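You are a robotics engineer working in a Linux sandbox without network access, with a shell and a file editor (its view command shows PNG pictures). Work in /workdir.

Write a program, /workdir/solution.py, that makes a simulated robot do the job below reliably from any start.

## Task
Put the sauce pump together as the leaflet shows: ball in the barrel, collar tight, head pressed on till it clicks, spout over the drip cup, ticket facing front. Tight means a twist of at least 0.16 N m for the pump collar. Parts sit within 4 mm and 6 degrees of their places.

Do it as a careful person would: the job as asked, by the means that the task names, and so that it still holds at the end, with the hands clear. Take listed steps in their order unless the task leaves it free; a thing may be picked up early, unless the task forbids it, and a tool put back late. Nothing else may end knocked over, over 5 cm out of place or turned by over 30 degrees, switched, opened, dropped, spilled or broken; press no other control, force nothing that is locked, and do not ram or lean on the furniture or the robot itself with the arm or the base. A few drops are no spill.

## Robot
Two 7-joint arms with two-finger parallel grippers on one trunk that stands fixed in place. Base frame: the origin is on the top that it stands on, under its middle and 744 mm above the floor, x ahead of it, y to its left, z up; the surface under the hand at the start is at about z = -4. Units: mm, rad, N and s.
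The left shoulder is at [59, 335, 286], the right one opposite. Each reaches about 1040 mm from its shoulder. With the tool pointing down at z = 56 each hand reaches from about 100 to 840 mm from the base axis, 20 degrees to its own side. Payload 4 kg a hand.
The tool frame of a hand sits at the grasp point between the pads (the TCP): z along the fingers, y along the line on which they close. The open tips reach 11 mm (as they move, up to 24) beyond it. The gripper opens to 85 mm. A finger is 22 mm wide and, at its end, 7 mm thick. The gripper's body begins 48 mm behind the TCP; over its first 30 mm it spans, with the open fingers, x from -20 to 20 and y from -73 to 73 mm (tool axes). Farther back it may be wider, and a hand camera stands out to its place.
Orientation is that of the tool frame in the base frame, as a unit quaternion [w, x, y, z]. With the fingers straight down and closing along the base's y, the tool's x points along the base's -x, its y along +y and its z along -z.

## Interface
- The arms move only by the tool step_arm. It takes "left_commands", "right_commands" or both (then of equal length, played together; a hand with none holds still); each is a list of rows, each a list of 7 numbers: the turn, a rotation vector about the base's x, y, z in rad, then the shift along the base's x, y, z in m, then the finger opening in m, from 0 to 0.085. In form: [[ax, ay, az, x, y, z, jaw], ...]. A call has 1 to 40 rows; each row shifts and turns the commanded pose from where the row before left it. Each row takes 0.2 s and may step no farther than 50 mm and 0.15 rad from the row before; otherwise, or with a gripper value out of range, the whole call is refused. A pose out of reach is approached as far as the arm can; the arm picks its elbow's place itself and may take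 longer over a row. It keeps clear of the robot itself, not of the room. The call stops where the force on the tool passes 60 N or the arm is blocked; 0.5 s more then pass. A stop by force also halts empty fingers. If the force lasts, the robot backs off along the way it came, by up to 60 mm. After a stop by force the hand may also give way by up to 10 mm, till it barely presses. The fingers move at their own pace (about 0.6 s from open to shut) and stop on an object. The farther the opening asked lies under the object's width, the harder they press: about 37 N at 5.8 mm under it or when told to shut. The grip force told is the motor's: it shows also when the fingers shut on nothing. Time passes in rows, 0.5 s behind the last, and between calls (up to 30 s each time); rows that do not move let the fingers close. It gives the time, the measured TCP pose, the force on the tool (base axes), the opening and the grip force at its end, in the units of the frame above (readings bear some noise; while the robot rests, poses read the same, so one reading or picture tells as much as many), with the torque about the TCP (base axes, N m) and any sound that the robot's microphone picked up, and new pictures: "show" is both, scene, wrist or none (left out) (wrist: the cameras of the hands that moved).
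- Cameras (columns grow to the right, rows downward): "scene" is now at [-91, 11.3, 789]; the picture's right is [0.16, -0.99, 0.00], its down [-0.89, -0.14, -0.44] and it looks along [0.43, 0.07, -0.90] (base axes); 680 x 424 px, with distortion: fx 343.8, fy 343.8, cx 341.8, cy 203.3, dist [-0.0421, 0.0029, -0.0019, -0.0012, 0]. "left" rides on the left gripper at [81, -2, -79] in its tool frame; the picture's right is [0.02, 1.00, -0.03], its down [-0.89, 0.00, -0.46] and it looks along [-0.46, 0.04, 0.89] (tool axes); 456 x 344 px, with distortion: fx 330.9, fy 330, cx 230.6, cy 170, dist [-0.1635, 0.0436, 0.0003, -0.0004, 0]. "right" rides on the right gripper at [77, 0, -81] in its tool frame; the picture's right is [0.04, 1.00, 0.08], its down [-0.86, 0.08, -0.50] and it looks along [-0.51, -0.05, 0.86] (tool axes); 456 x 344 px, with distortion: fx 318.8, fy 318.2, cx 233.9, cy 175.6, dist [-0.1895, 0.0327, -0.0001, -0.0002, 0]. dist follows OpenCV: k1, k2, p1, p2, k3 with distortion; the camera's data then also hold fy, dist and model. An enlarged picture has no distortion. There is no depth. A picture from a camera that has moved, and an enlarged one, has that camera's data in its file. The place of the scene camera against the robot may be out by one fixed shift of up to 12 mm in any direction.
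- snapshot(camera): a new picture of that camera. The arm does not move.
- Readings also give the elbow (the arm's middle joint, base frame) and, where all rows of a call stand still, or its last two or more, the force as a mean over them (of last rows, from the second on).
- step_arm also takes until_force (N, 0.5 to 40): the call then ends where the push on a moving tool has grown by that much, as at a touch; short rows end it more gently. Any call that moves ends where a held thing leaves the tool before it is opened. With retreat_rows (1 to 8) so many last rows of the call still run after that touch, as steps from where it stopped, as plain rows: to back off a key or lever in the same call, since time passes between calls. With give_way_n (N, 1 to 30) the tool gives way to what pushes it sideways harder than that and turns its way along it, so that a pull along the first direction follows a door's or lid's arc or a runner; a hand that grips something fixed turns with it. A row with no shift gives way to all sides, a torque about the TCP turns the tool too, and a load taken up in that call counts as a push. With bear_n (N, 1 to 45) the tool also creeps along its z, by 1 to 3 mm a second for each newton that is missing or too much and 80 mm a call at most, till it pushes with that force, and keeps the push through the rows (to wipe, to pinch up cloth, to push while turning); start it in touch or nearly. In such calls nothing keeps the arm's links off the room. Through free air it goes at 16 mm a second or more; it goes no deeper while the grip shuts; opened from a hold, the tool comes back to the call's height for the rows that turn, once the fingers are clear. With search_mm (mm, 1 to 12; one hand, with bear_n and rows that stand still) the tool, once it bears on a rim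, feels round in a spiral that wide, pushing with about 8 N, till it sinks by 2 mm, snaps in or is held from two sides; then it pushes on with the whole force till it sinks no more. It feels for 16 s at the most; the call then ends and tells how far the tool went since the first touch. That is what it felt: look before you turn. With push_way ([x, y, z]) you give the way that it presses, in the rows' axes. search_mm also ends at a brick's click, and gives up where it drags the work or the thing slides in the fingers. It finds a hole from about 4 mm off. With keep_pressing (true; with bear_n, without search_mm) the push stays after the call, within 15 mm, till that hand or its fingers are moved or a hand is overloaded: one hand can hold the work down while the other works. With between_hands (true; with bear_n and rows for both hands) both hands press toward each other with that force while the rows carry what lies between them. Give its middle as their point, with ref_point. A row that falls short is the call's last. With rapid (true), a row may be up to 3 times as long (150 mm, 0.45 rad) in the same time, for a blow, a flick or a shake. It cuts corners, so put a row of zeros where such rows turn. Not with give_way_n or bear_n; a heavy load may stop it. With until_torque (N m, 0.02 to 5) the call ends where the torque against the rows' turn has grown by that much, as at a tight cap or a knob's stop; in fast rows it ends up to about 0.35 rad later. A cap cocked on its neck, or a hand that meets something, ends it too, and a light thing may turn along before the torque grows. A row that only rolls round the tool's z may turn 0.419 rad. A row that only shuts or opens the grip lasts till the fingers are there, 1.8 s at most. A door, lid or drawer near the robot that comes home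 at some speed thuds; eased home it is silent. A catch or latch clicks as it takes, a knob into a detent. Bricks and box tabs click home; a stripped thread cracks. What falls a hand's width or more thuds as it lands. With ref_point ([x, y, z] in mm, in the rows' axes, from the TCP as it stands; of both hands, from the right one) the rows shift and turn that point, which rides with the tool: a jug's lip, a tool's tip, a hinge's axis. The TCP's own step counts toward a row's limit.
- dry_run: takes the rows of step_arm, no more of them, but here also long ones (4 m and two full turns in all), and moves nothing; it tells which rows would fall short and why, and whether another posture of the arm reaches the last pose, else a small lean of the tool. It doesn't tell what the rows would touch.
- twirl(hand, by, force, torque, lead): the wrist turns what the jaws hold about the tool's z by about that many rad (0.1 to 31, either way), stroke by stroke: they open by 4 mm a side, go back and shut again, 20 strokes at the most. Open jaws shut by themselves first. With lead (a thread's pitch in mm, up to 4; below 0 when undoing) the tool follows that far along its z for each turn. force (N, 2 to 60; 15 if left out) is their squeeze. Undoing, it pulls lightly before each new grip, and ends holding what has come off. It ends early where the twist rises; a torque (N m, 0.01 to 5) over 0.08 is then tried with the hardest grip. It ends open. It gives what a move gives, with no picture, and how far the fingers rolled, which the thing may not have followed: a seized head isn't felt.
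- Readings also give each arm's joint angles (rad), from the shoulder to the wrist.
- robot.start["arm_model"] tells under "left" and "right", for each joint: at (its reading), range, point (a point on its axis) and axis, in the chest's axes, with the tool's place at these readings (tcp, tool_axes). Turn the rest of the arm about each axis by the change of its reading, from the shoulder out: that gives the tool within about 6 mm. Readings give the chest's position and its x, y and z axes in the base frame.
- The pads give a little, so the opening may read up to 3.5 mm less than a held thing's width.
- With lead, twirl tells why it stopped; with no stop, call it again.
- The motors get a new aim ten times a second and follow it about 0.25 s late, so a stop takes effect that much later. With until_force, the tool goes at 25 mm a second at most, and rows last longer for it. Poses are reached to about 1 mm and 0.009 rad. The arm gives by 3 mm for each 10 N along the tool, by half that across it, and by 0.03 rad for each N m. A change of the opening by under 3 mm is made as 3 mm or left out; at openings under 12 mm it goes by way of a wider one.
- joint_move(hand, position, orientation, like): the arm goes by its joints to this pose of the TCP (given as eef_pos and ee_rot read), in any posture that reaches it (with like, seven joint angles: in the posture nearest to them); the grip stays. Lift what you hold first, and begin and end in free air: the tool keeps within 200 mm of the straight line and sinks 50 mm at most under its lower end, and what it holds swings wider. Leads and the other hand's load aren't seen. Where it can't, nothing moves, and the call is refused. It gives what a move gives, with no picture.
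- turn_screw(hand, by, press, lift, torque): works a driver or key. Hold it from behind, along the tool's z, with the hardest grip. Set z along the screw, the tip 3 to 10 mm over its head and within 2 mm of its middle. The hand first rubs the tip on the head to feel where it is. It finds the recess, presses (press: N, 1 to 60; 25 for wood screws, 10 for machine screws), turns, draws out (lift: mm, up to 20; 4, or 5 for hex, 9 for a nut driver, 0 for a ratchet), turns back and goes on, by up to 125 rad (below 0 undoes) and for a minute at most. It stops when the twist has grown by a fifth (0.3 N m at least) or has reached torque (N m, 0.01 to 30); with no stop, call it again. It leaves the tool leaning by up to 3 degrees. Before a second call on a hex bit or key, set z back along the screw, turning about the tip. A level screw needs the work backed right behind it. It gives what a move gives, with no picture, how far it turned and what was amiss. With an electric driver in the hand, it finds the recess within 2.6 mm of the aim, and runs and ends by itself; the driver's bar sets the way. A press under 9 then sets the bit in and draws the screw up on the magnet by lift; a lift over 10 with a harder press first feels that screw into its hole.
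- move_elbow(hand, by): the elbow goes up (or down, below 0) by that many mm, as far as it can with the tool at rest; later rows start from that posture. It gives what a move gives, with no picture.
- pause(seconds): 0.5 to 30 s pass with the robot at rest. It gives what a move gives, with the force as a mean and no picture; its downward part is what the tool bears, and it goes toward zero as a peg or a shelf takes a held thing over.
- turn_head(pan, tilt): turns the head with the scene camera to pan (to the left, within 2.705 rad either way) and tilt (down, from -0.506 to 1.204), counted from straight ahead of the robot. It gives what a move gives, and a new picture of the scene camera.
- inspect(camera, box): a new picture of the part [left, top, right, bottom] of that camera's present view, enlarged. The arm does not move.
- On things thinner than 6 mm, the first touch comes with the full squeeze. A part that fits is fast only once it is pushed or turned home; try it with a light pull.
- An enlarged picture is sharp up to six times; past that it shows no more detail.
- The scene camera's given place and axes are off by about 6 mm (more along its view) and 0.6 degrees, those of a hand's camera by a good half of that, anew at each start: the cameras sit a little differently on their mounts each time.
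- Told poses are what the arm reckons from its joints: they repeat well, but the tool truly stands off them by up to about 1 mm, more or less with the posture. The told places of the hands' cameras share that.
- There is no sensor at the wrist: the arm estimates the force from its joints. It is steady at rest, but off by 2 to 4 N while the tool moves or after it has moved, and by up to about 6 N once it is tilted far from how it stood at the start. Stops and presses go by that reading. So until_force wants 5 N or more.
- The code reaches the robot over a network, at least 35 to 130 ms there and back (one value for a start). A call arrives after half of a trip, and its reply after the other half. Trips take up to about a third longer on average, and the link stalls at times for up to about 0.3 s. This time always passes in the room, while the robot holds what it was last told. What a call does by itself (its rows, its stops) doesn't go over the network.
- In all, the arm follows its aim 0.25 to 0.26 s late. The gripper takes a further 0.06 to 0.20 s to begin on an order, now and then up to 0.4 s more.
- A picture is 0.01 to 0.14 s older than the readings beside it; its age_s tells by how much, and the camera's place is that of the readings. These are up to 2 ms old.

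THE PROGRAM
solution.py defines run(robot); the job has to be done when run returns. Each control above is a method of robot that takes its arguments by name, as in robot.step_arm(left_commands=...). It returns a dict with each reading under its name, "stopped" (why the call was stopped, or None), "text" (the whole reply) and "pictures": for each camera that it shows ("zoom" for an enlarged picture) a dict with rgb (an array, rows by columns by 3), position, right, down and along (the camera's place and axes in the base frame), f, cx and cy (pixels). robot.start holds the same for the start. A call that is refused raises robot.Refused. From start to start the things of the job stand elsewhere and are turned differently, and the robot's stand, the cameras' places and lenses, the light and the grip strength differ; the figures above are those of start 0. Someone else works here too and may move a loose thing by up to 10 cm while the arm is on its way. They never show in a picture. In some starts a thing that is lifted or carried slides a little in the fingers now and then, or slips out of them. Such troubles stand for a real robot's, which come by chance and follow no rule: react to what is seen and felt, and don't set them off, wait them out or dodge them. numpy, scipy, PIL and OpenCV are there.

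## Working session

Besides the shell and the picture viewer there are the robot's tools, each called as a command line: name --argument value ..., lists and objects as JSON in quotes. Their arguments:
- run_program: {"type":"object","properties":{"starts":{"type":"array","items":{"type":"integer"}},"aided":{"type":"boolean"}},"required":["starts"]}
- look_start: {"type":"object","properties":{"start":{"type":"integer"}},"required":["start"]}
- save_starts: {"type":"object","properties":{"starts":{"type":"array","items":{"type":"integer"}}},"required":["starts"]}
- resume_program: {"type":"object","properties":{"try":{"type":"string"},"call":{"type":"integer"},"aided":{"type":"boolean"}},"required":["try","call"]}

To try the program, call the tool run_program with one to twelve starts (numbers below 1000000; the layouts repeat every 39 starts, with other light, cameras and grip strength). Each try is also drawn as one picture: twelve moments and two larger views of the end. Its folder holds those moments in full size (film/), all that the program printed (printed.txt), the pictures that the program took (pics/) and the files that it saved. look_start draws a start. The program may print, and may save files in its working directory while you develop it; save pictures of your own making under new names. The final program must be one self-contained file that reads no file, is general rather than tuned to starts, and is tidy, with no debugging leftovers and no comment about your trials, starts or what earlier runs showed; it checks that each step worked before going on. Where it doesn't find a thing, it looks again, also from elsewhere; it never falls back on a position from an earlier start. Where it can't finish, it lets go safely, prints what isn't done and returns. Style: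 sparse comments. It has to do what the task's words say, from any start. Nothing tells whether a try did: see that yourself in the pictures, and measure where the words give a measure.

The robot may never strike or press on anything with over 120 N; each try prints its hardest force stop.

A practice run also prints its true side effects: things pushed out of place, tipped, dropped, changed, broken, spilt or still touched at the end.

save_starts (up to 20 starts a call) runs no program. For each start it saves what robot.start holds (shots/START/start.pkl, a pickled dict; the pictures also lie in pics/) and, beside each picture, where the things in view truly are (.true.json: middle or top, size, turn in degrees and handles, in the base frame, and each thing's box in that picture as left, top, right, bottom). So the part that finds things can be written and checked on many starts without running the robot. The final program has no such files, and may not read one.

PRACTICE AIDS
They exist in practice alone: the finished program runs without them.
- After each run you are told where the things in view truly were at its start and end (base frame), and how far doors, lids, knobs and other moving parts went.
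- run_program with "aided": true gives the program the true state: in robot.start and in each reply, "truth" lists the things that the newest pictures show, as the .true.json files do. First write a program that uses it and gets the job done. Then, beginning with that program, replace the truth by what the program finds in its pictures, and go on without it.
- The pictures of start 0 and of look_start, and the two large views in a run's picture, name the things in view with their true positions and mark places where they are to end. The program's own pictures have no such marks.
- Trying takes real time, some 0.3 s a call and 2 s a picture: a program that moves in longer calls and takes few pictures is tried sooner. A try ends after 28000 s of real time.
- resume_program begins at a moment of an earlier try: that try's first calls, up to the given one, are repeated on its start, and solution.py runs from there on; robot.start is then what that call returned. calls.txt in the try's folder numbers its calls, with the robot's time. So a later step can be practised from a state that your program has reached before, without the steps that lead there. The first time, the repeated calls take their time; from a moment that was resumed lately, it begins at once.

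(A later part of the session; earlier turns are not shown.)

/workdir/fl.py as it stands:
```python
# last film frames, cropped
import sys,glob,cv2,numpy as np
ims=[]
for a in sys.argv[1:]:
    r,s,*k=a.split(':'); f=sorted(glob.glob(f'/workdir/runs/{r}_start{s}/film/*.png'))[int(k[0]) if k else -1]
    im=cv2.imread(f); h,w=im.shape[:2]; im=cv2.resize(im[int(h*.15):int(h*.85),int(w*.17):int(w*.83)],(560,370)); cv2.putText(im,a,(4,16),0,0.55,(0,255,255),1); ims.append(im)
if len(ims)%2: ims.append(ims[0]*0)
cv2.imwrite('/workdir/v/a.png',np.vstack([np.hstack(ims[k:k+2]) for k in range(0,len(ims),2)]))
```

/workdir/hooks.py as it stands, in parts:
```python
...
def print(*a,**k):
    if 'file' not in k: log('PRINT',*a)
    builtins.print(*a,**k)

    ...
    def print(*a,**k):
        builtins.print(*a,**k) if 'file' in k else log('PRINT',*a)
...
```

run_program --starts '[33,34,35,36,37,38]'

```text
start 33: the program ran to its end; ended at 655 s after 584 calls; force stops 0; side effects: none; picture: runs/103_start33/film.png
truly, at the start (base frame, mm): square sauce pot middle [366.0, 302.0, 48.0], turned 86.0 degrees; sauce pot lid middle [215.0, 328.0, 12.0], turned -178.0 degrees; pump barrel middle [435.0, -159.0, 68.0], turned 9.0 degrees; valve ball middle [373.0, -200.0, 10.0], turned 154.0 degrees; pump spring middle [215.0, -417.0, 15.0], turned 22.0 degrees; drip cup middle [109.0, -220.0, 10.0], turned 144.0 degrees; oyster sauce ticket middle [428.0, 407.0, 25.0], turned 94.0 degrees; pump collar middle [138.0, -97.0, 13.0], turned -98.0 degrees; pump head middle [352.0, -312.0, 11.0], turned -120.0 degrees; leaflet middle [607.0, 46.0, 126.0], turned -98.0 degrees; draining board middle [390.0, -183.0, 20.0], turned -103.0 degrees; tasting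 cups carton middle [584.0, -453.0, 103.0], turned -91.0 degrees
truly, at the end (base frame, mm): square sauce pot middle [369.0, 62.0, 54.0], turned 82.0 degrees; sauce pot lid middle [371.0, 62.0, 113.0], turned 172.0 degrees; pump barrel middle [370.0, 62.0, 78.0], turned 14.0 degrees; pump plunger middle [370.0, 62.0, 157.0], turned -60.0 degrees; drip cup middle [275.0, 70.0, 16.0], turned -116.0 degrees; oyster sauce ticket middle [311.0, -34.0, 27.0], turned -95.0 degrees; pump collar middle [371.0, 62.0, 131.0], turned -86.0 degrees; pump head middle [329.0, 66.0, 194.0], turned -95.0 degrees; ticket rest middle [428.0, 407.0, 5.0], turned -86.0 degrees

start 34: the program ran to its end; ended at 668 s after 551 calls; force stops 0; side effects: none; picture: runs/103_start34/film.png
truly, at the start (base frame, mm): square sauce pot middle [436.0, 374.0, 45.0], turned -117.0 degrees; sauce pot lid middle [290.0, 186.0, 9.0], turned 166.0 degrees; pump barrel middle [378.0, -145.0, 65.0], turned -75.0 degrees; valve ball middle [282.0, -181.0, 7.0], turned -173.0 degrees; pump spring middle [474.0, -236.0, 12.0], turned 166.0 degrees; pump plunger middle [372.0, -346.0, 28.0], turned -145.0 degrees; drip cup middle [142.0, -214.0, 7.0], turned -114.0 degrees; oyster sauce ticket middle [337.0, 418.0, 22.0], turned 61.0 degrees; pump collar middle [99.0, -115.0, 10.0], turned -100.0 degrees; pump head middle [302.0, -362.0, 8.0], turned -116.0 degrees; leaflet middle [554.0, 20.0, 119.0], turned -95.0 degrees; draining board middle [311.0, -180.0, 17.0], turned -109.0 degrees; tasting cups carton middle [557.0, -471.0, 91.0], turned -98.0 degrees; tasting cups carton middle [667.0, 407.0, 91.0], turned -95.0 degrees
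truly, at the end (base frame, mm): square sauce pot middle [341.0, 44.0, 51.0], turned 172.0 degrees; sauce pot lid middle [341.0, 46.0, 109.0], turned 173.0 degrees; pump plunger middle [341.0, 45.0, 153.0], turned -138.0 degrees; drip cup middle [248.0, 53.0, 13.0], turned -17.0 degrees; oyster sauce ticket middle [283.0, -51.0, 24.0], turned -96.0 degrees; pump collar middle [341.0, 46.0, 128.0], turned 24.0 degrees; pump head middle [300.0, 49.0, 191.0], turned -95.0 degrees; ticket rest middle [337.0, 417.0, 2.0], turned -120.0 degrees; tasting cups carton middle [557.0, -471.0, 91.0], turned -98.0 degrees

start 35: the program ran to its end; ended at 573 s after 519 calls; force stops 0; side effects: none; picture: runs/103_start35/film.png
truly, at the start (base frame, mm): square sauce pot middle [525.0, 200.0, 43.0], turned 161.0 degrees; sauce pot lid middle [198.0, 157.0, 7.0], turned -124.0 degrees; pump barrel middle [421.0, -189.0, 62.0], turned -81.0 degrees; pump spring middle [176.0, -198.0, 10.0], turned 65.0 degrees; pump plunger middle [281.0, -444.0, 26.0], turned -48.0 degrees; drip cup middle [237.0, -280.0, 5.0], turned -85.0 degrees; oyster sauce ticket middle [382.0, 246.0, 20.0], turned 133.0 degrees; pump collar middle [213.0, -125.0, 8.0], turned -33.0 degrees; pump head middle [334.0, -392.0, 6.0], turned 67.0 degrees; tasting cups carton middle [606.0, -518.0, 97.0], turned -106.0 degrees; leaflet middle [589.0, -134.0, 119.0], turned -97.0 degrees; draining board middle [391.0, -241.0, 14.0], turned -95.0 degrees; ticket rest middle [382.0, 246.0, 0.0], turned -47.0 degrees
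truly, at the end (base frame, mm): square sauce pot middle [391.0, 6.0, 48.0], turned 82.0 degrees; sauce pot lid middle [391.0, 6.0, 107.0], turned -97.0 degrees; pump barrel middle [391.0, 6.0, 73.0], turned -90.0 degrees; pump plunger middle [391.0, 6.0, 151.0], turned -44.0 degrees; drip cup middle [299.0, 15.0, 11.0], turned -1.0 degrees; oyster sauce ticket middle [334.0, -88.0, 22.0], turned -96.0 degrees; pump collar middle [391.0, 6.0, 125.0], turned -60.0 degrees; pump head middle [350.0, 10.0, 188.0], turned -96.0 degrees

start 36: the program ran to its end; ended at 901 s after 730 calls; force stops 0; side effects: none; picture: runs/103_start36/film.png
truly, at the start (base frame, mm): square sauce pot middle [362.0, 444.0, 43.0], turned 45.0 degrees; sauce pot lid middle [117.0, 502.0, 6.0], turned -131.0 degrees; pump barrel middle [424.0, 102.0, 63.0], turned -7.0 degrees; valve ball middle [399.0, 9.0, 4.0], turned -78.0 degrees; pump spring middle [108.0, 180.0, 9.0], turned 70.0 degrees; pump plunger middle [441.0, 274.0, 25.0], turned 93.0 degrees; drip cup middle [137.0, 58.0, 4.0], turned 163.0 degrees; pump collar middle [236.0, -97.0, 7.0], turned -121.0 degrees; pump head middle [415.0, -112.0, 5.0], turned 83.0 degrees; draining board middle [412.0, 36.0, 13.0], turned -65.0 degrees; leaflet middle [613.0, 194.0, 125.0], turned -83.0 degrees; tasting cups carton middle [583.0, 693.0, 88.0], turned -91.0 degrees; tasting cups carton middle [666.0, -174.0, 88.0], turned -82.0 degrees
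truly, at the end (base frame, mm): square sauce pot middle [326.0, 274.0, 49.0], turned 3.0 degrees; sauce pot lid middle [325.0, 273.0, 110.0], turned -177.0 degrees; pump plunger middle [325.0, 273.0, 155.0], turned 93.0 degrees; drip cup middle [229.0, 265.0, 10.0], turned 3.0 degrees; oyster sauce ticket middle [287.0, 165.0, 21.0], turned -84.0 degrees; pump collar middle [325.0, 273.0, 129.0], turned 141.0 degrees; pump head middle [282.0, 269.0, 194.0], turned -85.0 degrees; ticket rest middle [257.0, 656.0, -1.0], turned -89.0 degrees; tasting cups carton middle [583.0, 693.0, 88.0], turned -91.0 degrees
Trouble with the pot: it slipped out of the fingers.
Trouble with the head: it slipped out of the fingers.

start 37: the program ran to its end; ended at 583 s after 509 calls; force stops 0; side effects: none; picture: runs/103_start37/film.png
truly, at the start (base frame, mm): square sauce pot middle [653.0, 139.0, 47.0], turned -108.0 degrees; sauce pot lid middle [404.0, 362.0, 11.0], turned 91.0 degrees; pump barrel middle [326.0, -83.0, 66.0], turned -85.0 degrees; valve ball middle [256.0, -80.0, 10.0], turned 105.0 degrees; pump spring middle [223.0, 194.0, 14.0], turned 121.0 degrees; pump plunger middle [342.0, 72.0, 36.0], turned 23.0 degrees; drip cup middle [46.0, 83.0, 10.0], turned 128.0 degrees; oyster sauce ticket middle [602.0, 240.0, 25.0], turned -116.0 degrees; pump collar middle [176.0, 124.0, 12.0], turned -103.0 degrees; pump head middle [61.0, -148.0, 10.0], turned -4.0 degrees; leaflet middle [531.0, -153.0, 139.0], turned -136.0 degrees; draining board middle [299.0, -71.0, 19.0], turned -140.0 degrees; ticket rest middle [602.0, 240.0, 5.0], turned -117.0 degrees; tasting cups carton middle [279.0, -423.0, 102.0], turned -137.0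 degrees
truly, at the end (base frame, mm): square sauce pot middle [419.0, 128.0, 53.0], turned -137.0 degrees; sauce pot lid middle [420.0, 127.0, 111.0], turned 42.0 degrees; pump plunger middle [420.0, 128.0, 154.0], turned 18.0 degrees; drip cup middle [354.0, 193.0, 16.0], turned -143.0 degrees; oyster sauce ticket middle [317.0, 92.0, 27.0], turned -135.0 degrees; pump collar middle [420.0, 127.0, 129.0], turned 71.0 degrees; pump head middle [391.0, 156.0, 192.0], turned -135.0 degrees; tasting cups carton middle [279.0, -423.0, 102.0], turned -137.0 degrees

start 38: the program ran to its end; ended at 621 s after 525 calls; force stops 0; side effects: none; picture: runs/103_start38/film.png
truly, at the start (base frame, mm): square sauce pot middle [441.0, 276.0, 44.0], turned 160.0 degrees; sauce pot lid middle [135.0, 195.0, 7.0], turned 178.0 degrees; pump barrel middle [424.0, -201.0, 65.0], turned 51.0 degrees; valve ball middle [380.0, -252.0, 5.0], turned 86.0 degrees; pump spring middle [212.0, -300.0, 10.0], turned 138.0 degrees; pump plunger middle [286.0, -26.0, 33.0], turned -65.0 degrees; drip cup middle [190.0, -229.0, 5.0], turned 163.0 degrees; oyster sauce ticket middle [292.0, 322.0, 21.0], turned 99.0 degrees; pump collar middle [153.0, -107.0, 8.0], turned -127.0 degrees; pump head middle [253.0, -368.0, 6.0], turned -57.0 degrees; leaflet middle [588.0, -38.0, 115.0], turned -74.0 degrees; draining board middle [388.0, -220.0, 15.0], turned -85.0 degrees; tasting cups carton middle [637.0, -426.0, 100.0], turned -84.0 degrees
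truly, at the end (base frame, mm): square sauce pot middle [362.0, 43.0, 50.0], turned 94.0 degrees; sauce pot lid middle [361.0, 42.0, 112.0], turned -177.0 degrees; pump barrel middle [361.0, 42.0, 76.0], turned 54.0 degrees; valve ball middle [361.0, 42.0, 78.0], turned 87.0 degrees; pump plunger middle [361.0, 42.0, 158.0], turned -45.0 degrees; drip cup middle [264.0, 33.0, 11.0], turned -70.0 degrees; oyster sauce ticket middle [324.0, -66.0, 23.0], turned -84.0 degrees; pump collar middle [361.0, 42.0, 131.0], turned -152.0 degrees; pump head middle [319.0, 38.0, 196.0], turned -85.0 degrees; child shirts carton middle [433.0, 866.0, 92.0], turned -85.0 degrees; tasting cups carton middle [576.0, 494.0, 100.0], turned -67.0 degrees
```

```bash
cd /workdir && python3 fl.py 103:33 103:34 103:35 103:36 103:37 103:38; python3 -c "
import cv2; print(cv2.imread('v/a.png').shape)"
```

```text
(1110, 1120, 3)
```

View /workdir/v/a.png

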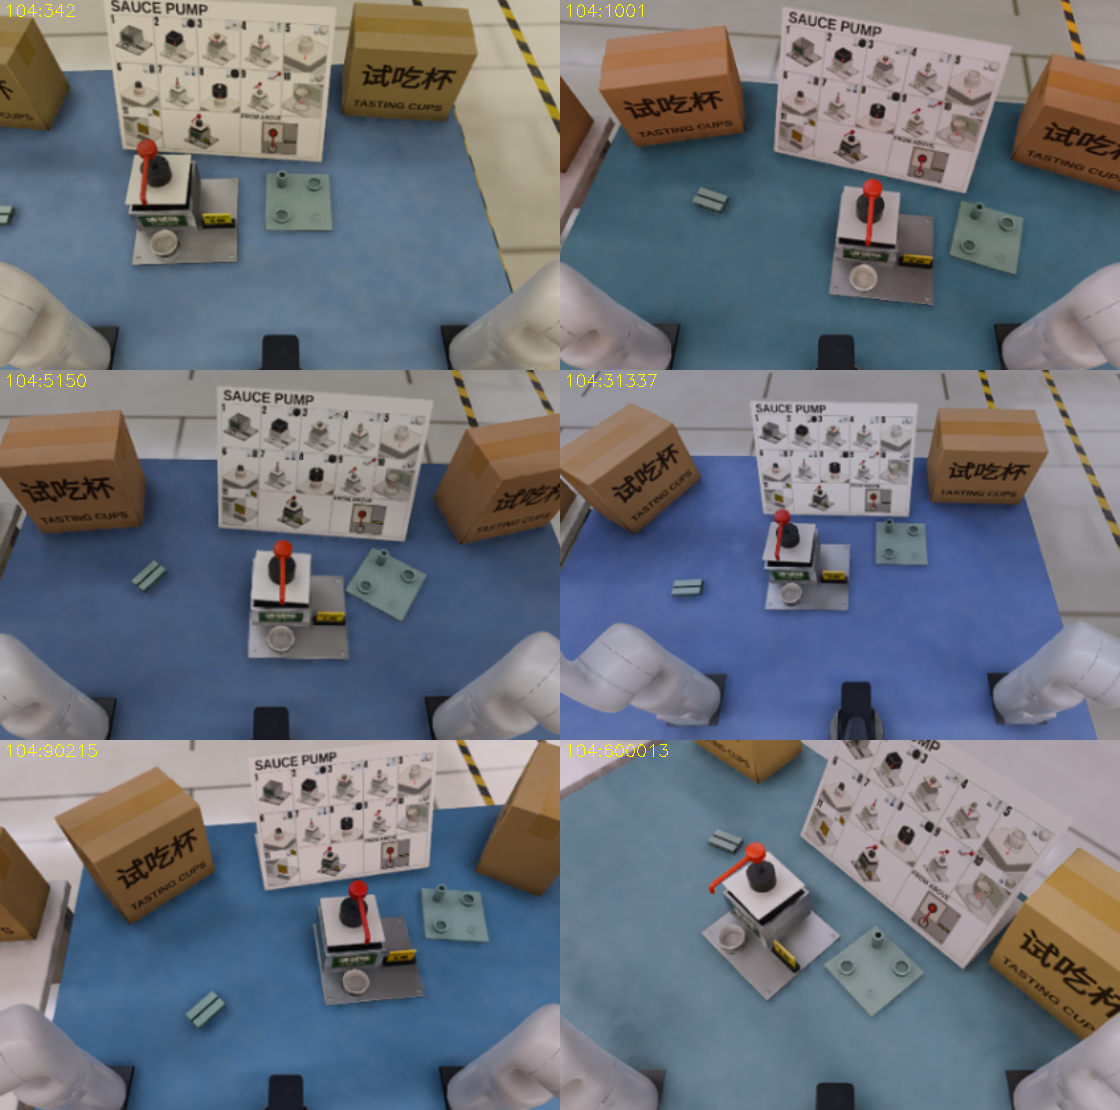

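run_program --starts '[342,1001,5150,31337,90215,600013]'

```text
start 342: the program ran to its end; ended at 665 s after 583 calls; force stops 0; side effects: none; picture: runs/104_start342/film.png
truly, at the start (base frame, mm): square sauce pot middle [382.0, 449.0, 42.0], turned -175.0 degrees; sauce pot lid middle [112.0, 490.0, 6.0], turned -80.0 degrees; pump barrel middle [379.0, 7.0, 61.0], turned 1.0 degrees; valve ball middle [330.0, -73.0, 4.0], turned -91.0 degrees; pump spring middle [161.0, -8.0, 9.0], turned 120.0 degrees; pump plunger middle [166.0, 83.0, 25.0], turned 29.0 degrees; drip cup middle [226.0, -139.0, 4.0], turned -78.0 degrees; oyster sauce ticket middle [335.0, 567.0, 19.0], turned 89.0 degrees; pump collar middle [243.0, -23.0, 7.0], turned -101.0 degrees; pump head middle [347.0, -218.0, 5.0], turned 125.0 degrees; leaflet middle [583.0, 114.0, 129.0], turned -95.0 degrees; ticket rest middle [335.0, 567.0, -1.0], turned -91.0 degrees; draining board middle [369.0, -40.0, 13.0], turned -91.0 degrees; tasting cups carton middle [657.0, -272.0, 92.0], turned -95.0 degrees; tasting cups carton middle [638.0, 624.0, 92.0], turned -96.0 degrees
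truly, at the end (base frame, mm): square sauce pot middle [358.0, 218.0, 47.0], turned 90.0 degrees; sauce pot lid middle [357.0, 218.0, 106.0], turned -90.0 degrees; pump plunger middle [357.0, 218.0, 149.0], turned 30.0 degrees; drip cup middle [265.0, 215.0, 10.0], turned 103.0 degrees; oyster sauce ticket middle [313.0, 117.0, 21.0], turned -88.0 degrees; pump collar middle [357.0, 218.0, 124.0], turned -58.0 degrees; pump head middle [316.0, 216.0, 185.0], turned -87.0 degrees; ticket rest middle [335.0, 567.0, -1.0], turned -91.0 degrees

start 1001: the program ran to its end; ended at 692 s after 556 calls; force stops 0; side effects: none; picture: runs/104_start1001/film.png
truly, at the start (base frame, mm): square sauce pot middle [305.0, 79.0, 40.0], turned 76.0 degrees; sauce pot lid middle [36.0, 167.0, 5.0], turned 120.0 degrees; pump barrel middle [315.0, -275.0, 58.0], turned -82.0 degrees; valve ball middle [237.0, -340.0, 3.0], turned -174.0 degrees; pump spring middle [387.0, -339.0, 8.0], turned -80.0 degrees; pump plunger middle [85.0, -174.0, 23.0], turned -5.0 degrees; drip cup middle [169.0, -218.0, 3.0], turned -48.0 degrees; oyster sauce ticket middle [369.0, 263.0, 18.0], turned 70.0 degrees; pump collar middle [-1.0, -163.0, 6.0], turned -113.0 degrees; tasting cups carton middle [501.0, -529.0, 84.0], turned -111.0 degrees; leaflet middle [537.0, -90.0, 126.0], turned -105.0 degrees
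truly, at the end (base frame, mm): square sauce pot middle [285.0, -59.0, 45.0], turned 82.0 degrees; sauce pot lid middle [286.0, -58.0, 102.0], turned 172.0 degrees; pump plunger middle [285.0, -58.0, 144.0], turned -12.0 degrees; drip cup middle [194.0, -49.0, 9.0], turned 155.0 degrees; oyster sauce ticket middle [228.0, -149.0, 20.0], turned -96.0 degrees; pump collar middle [286.0, -58.0, 120.0], turned 156.0 degrees; pump head middle [246.0, -54.0, 180.0], turned -96.0 degrees; tasting cups carton middle [501.0, -529.0, 84.0], turned -111.0 degrees; child shirts carton middle [534.0, 732.0, 95.0], turned -98.0 degrees

start 5150: the program ran to its end; ended at 652 s after 549 calls; force stops 0; side effects: none; picture: runs/104_start5150/film.png
truly, at the start (base frame, mm): square sauce pot middle [347.0, 99.0, 40.0], turned -106.0 degrees; sauce pot lid middle [131.0, 195.0, 5.0], turned 149.0 degrees; pump barrel middle [427.0, -222.0, 59.0], turned -99.0 degrees; valve ball middle [288.0, -265.0, 3.0], turned 107.0 degrees; pump spring middle [115.0, -72.0, 8.0], turned 66.0 degrees; pump plunger middle [411.0, -380.0, 24.0], turned -164.0 degrees; drip cup middle [176.0, -322.0, 4.0], turned 105.0 degrees; oyster sauce ticket middle [368.0, 256.0, 18.0], turned 142.0 degrees; pump collar middle [91.0, -220.0, 6.0], turned -105.0 degrees; pump head middle [269.0, -406.0, 4.0], turned -83.0 degrees; tasting cups carton middle [549.0, -517.0, 98.0], turned -76.0 degrees; leaflet middle [575.0, -99.0, 124.0], turned -95.0 degrees; draining board middle [355.0, -243.0, 13.0], turned -124.0 degrees
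truly, at the end (base frame, mm): square sauce pot middle [313.0, -20.0, 46.0], turned -94.0 degrees; sauce pot lid middle [313.0, -20.0, 103.0], turned 175.0 degrees; pump barrel middle [312.0, -20.0, 69.0], turned -105.0 degrees; pump plunger middle [312.0, -20.0, 145.0], turned -171.0 degrees; drip cup middle [222.0, -18.0, 9.0], turned -76.0 degrees; oyster sauce ticket middle [264.0, -115.0, 20.0], turned -91.0 degrees; pump collar middle [313.0, -20.0, 120.0], turned -143.0 degrees; pump head middle [272.0, -19.0, 182.0], turned -91.0 degrees; child shirts carton middle [494.0, 789.0, 98.0], turned -93.0 degrees; tasting cups carton middle [549.0, -517.0, 98.0], turned -76.0 degrees

start 31337: the program ran to its end; ended at 579 s after 508 calls; force stops 0; side effects: none; picture: runs/104_start31337/film.png
truly, at the start (base frame, mm): square sauce pot middle [479.0, 381.0, 48.0], turned -83.0 degrees; sauce pot lid middle [196.0, 407.0, 12.0], turned -153.0 degrees; pump barrel middle [474.0, -83.0, 67.0], turned 22.0 degrees; valve ball middle [397.0, -153.0, 10.0], turned -9.0 degrees; pump spring middle [284.0, 192.0, 21.0], turned -54.0 degrees; pump plunger middle [92.0, -175.0, 31.0], turned -83.0 degrees; drip cup middle [271.0, -113.0, 10.0], turned -75.0 degrees; oyster sauce ticket middle [323.0, 412.0, 25.0], turned 91.0 degrees; pump collar middle [140.0, -50.0, 13.0], turned 98.0 degrees; pump head middle [449.0, -232.0, 11.0], turned -110.0 degrees; ticket rest middle [323.0, 412.0, 5.0], turned -89.0 degrees; draining board middle [456.0, -119.0, 20.0], turned -92.0 degrees; leaflet middle [644.0, 54.0, 126.0], turned -92.0 degrees; tasting cups carton middle [637.0, 600.0, 95.0], turned -32.0 degrees
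truly, at the end (base frame, mm): square sauce pot middle [391.0, 153.0, 53.0], turned -93.0 degrees; sauce pot lid middle [391.0, 154.0, 112.0], turned 176.0 degrees; pump plunger middle [391.0, 154.0, 156.0], turned -31.0 degrees; drip cup middle [297.0, 155.0, 16.0], turned 90.0 degrees; oyster sauce ticket middle [342.0, 55.0, 27.0], turned -91.0 degrees; pump collar middle [391.0, 154.0, 130.0], turned -73.0 degrees; pump head middle [350.0, 155.0, 194.0], turned -91.0 degrees; ticket rest middle [323.0, 413.0, 5.0], turned -87.0 degrees

start 90215: the program ran to its end; ended at 790 s after 611 calls; force stops 0; side effects: none; picture: runs/104_start90215/film.png
truly, at the start (base frame, mm): square sauce pot middle [403.0, 215.0, 42.0], turned 10.0 degrees; sauce pot lid middle [219.0, 4.0, 5.0], turned -80.0 degrees; pump barrel middle [481.0, -325.0, 62.0], turned 162.0 degrees; valve ball middle [415.0, -420.0, 3.0], turned 95.0 degrees; pump spring middle [296.0, -474.0, 8.0], turned 52.0 degrees; drip cup middle [190.0, -319.0, 3.0], turned -48.0 degrees; oyster sauce ticket middle [224.0, 160.0, 19.0], turned 136.0 degrees; pump collar middle [326.0, -371.0, 6.0], turned 15.0 degrees; pump head middle [457.0, -499.0, 4.0], turned -122.0 degrees; tasting cups carton middle [647.0, -573.0, 95.0], turned -29.0 degrees; draining board middle [456.0, -373.0, 13.0], turned -95.0 degrees; leaflet middle [649.0, -126.0, 117.0], turned -80.0 degrees; tasting cups carton middle [562.0, 316.0, 95.0], turned -48.0 degrees
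truly, at the end (base frame, mm): square sauce pot middle [372.0, -125.0, 48.0], turned 5.0 degrees; sauce pot lid middle [371.0, -125.0, 108.0], turned -85.0 degrees; pump barrel middle [370.0, -125.0, 73.0], turned 167.0 degrees; pump plunger middle [371.0, -125.0, 153.0], turned -154.0 degrees; drip cup middle [276.0, -136.0, 9.0], turned 121.0 degrees; oyster sauce ticket middle [333.0, -233.0, 21.0], turned -85.0 degrees; pump collar middle [371.0, -125.0, 127.0], turned 110.0 degrees; pump head middle [329.0, -129.0, 190.0], turned -84.0 degrees; child shirts carton middle [449.0, 696.0, 86.0], turned -86.0 degrees; folded red t-shirt middle [1.0, 803.0, 42.0], turned -84.0 degrees

start 600013: the program ran to its end; ended at 681 s after 593 calls; force stops 0; side effects: none; picture: runs/104_start600013/film.png
truly, at the start (base frame, mm): square sauce pot middle [653.0, 139.0, 47.0], turned -108.0 degrees; sauce pot lid middle [404.0, 362.0, 11.0], turned 91.0 degrees; pump barrel middle [327.0, -82.0, 66.0], turned -85.0 degrees; valve ball middle [256.0, -80.0, 10.0], turned 105.0 degrees; pump spring middle [223.0, 194.0, 14.0], turned 121.0 degrees; pump plunger middle [342.0, 72.0, 36.0], turned 23.0 degrees; drip cup middle [46.0, 83.0, 10.0], turned 128.0 degrees; oyster sauce ticket middle [602.0, 240.0, 25.0], turned -116.0 degrees; pump collar middle [176.0, 124.0, 12.0], turned -103.0 degrees; pump head middle [61.0, -148.0, 10.0], turned -4.0 degrees; leaflet middle [531.0, -153.0, 139.0], turned -136.0 degrees; draining board middle [299.0, -71.0, 19.0], turned -140.0 degrees; ticket rest middle [602.0, 240.0, 5.0], turned -117.0 degrees; tasting cups carton middle [280.0, -423.0, 102.0], turned -137.0 degrees
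truly, at the end (base frame, mm): square sauce pot middle [419.0, 128.0, 53.0], turned -137.0 degrees; sauce pot lid middle [418.0, 129.0, 111.0], turned 43.0 degrees; pump barrel middle [418.0, 130.0, 77.0], turned -88.0 degrees; valve ball middle [417.0, 130.0, 79.0], turned 103.0 degrees; pump spring middle [419.0, 129.0, 104.0], turned 125.0 degrees; pump plunger middle [418.0, 129.0, 154.0], turned 17.0 degrees; drip cup middle [353.0, 194.0, 16.0], turned -142.0 degrees; oyster sauce ticket middle [316.0, 92.0, 27.0], turned -135.0 degrees; pump collar middle [418.0, 129.0, 129.0], turned 72.0 degrees; pump head middle [389.0, 159.0, 190.0], turned -136.0 degrees; tasting cups carton middle [280.0, -423.0, 102.0], turned -137.0 degrees
```

```bash
cd /workdir && python3 fl.py 104:342 104:1001 104:5150 104:31337 104:90215 104:600013; md5sum solution.py runs/103_start33/solution.py runs/104_start342/solution.py; cat runs/10[34]_start*/printed.txt
```

```text
cd5ae4bed12357b4a9e03575049fe962  solution.py
cd5ae4bed12357b4a9e03575049fe962  runs/103_start33/solution.py
cd5ae4bed12357b4a9e03575049fe962  runs/104_start342/solution.py
Trouble with the pot: it slipped out of the fingers.
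Trouble with the head: it slipped out of the fingers.
```

View /workdir/v/a.png

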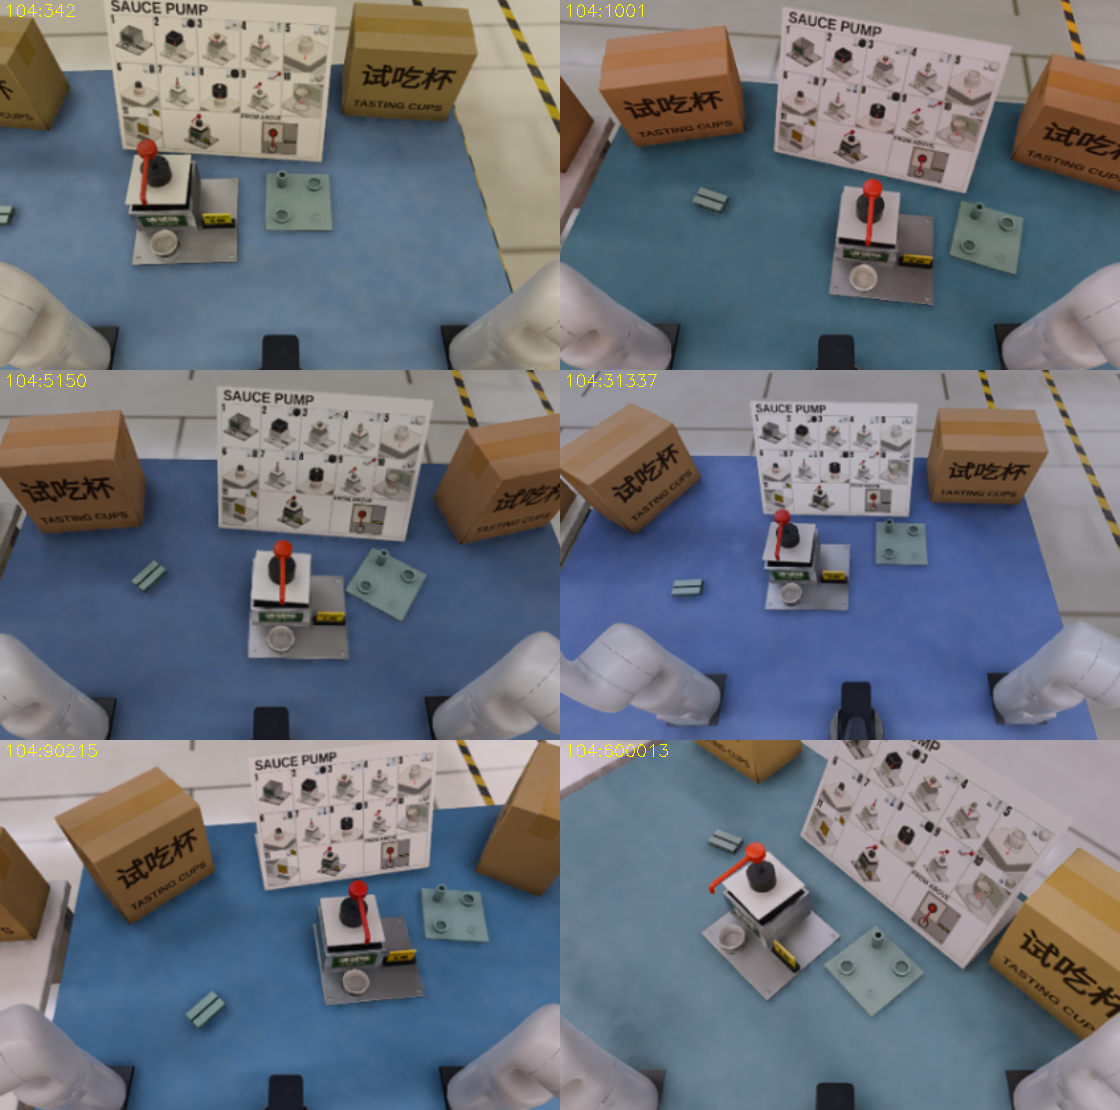

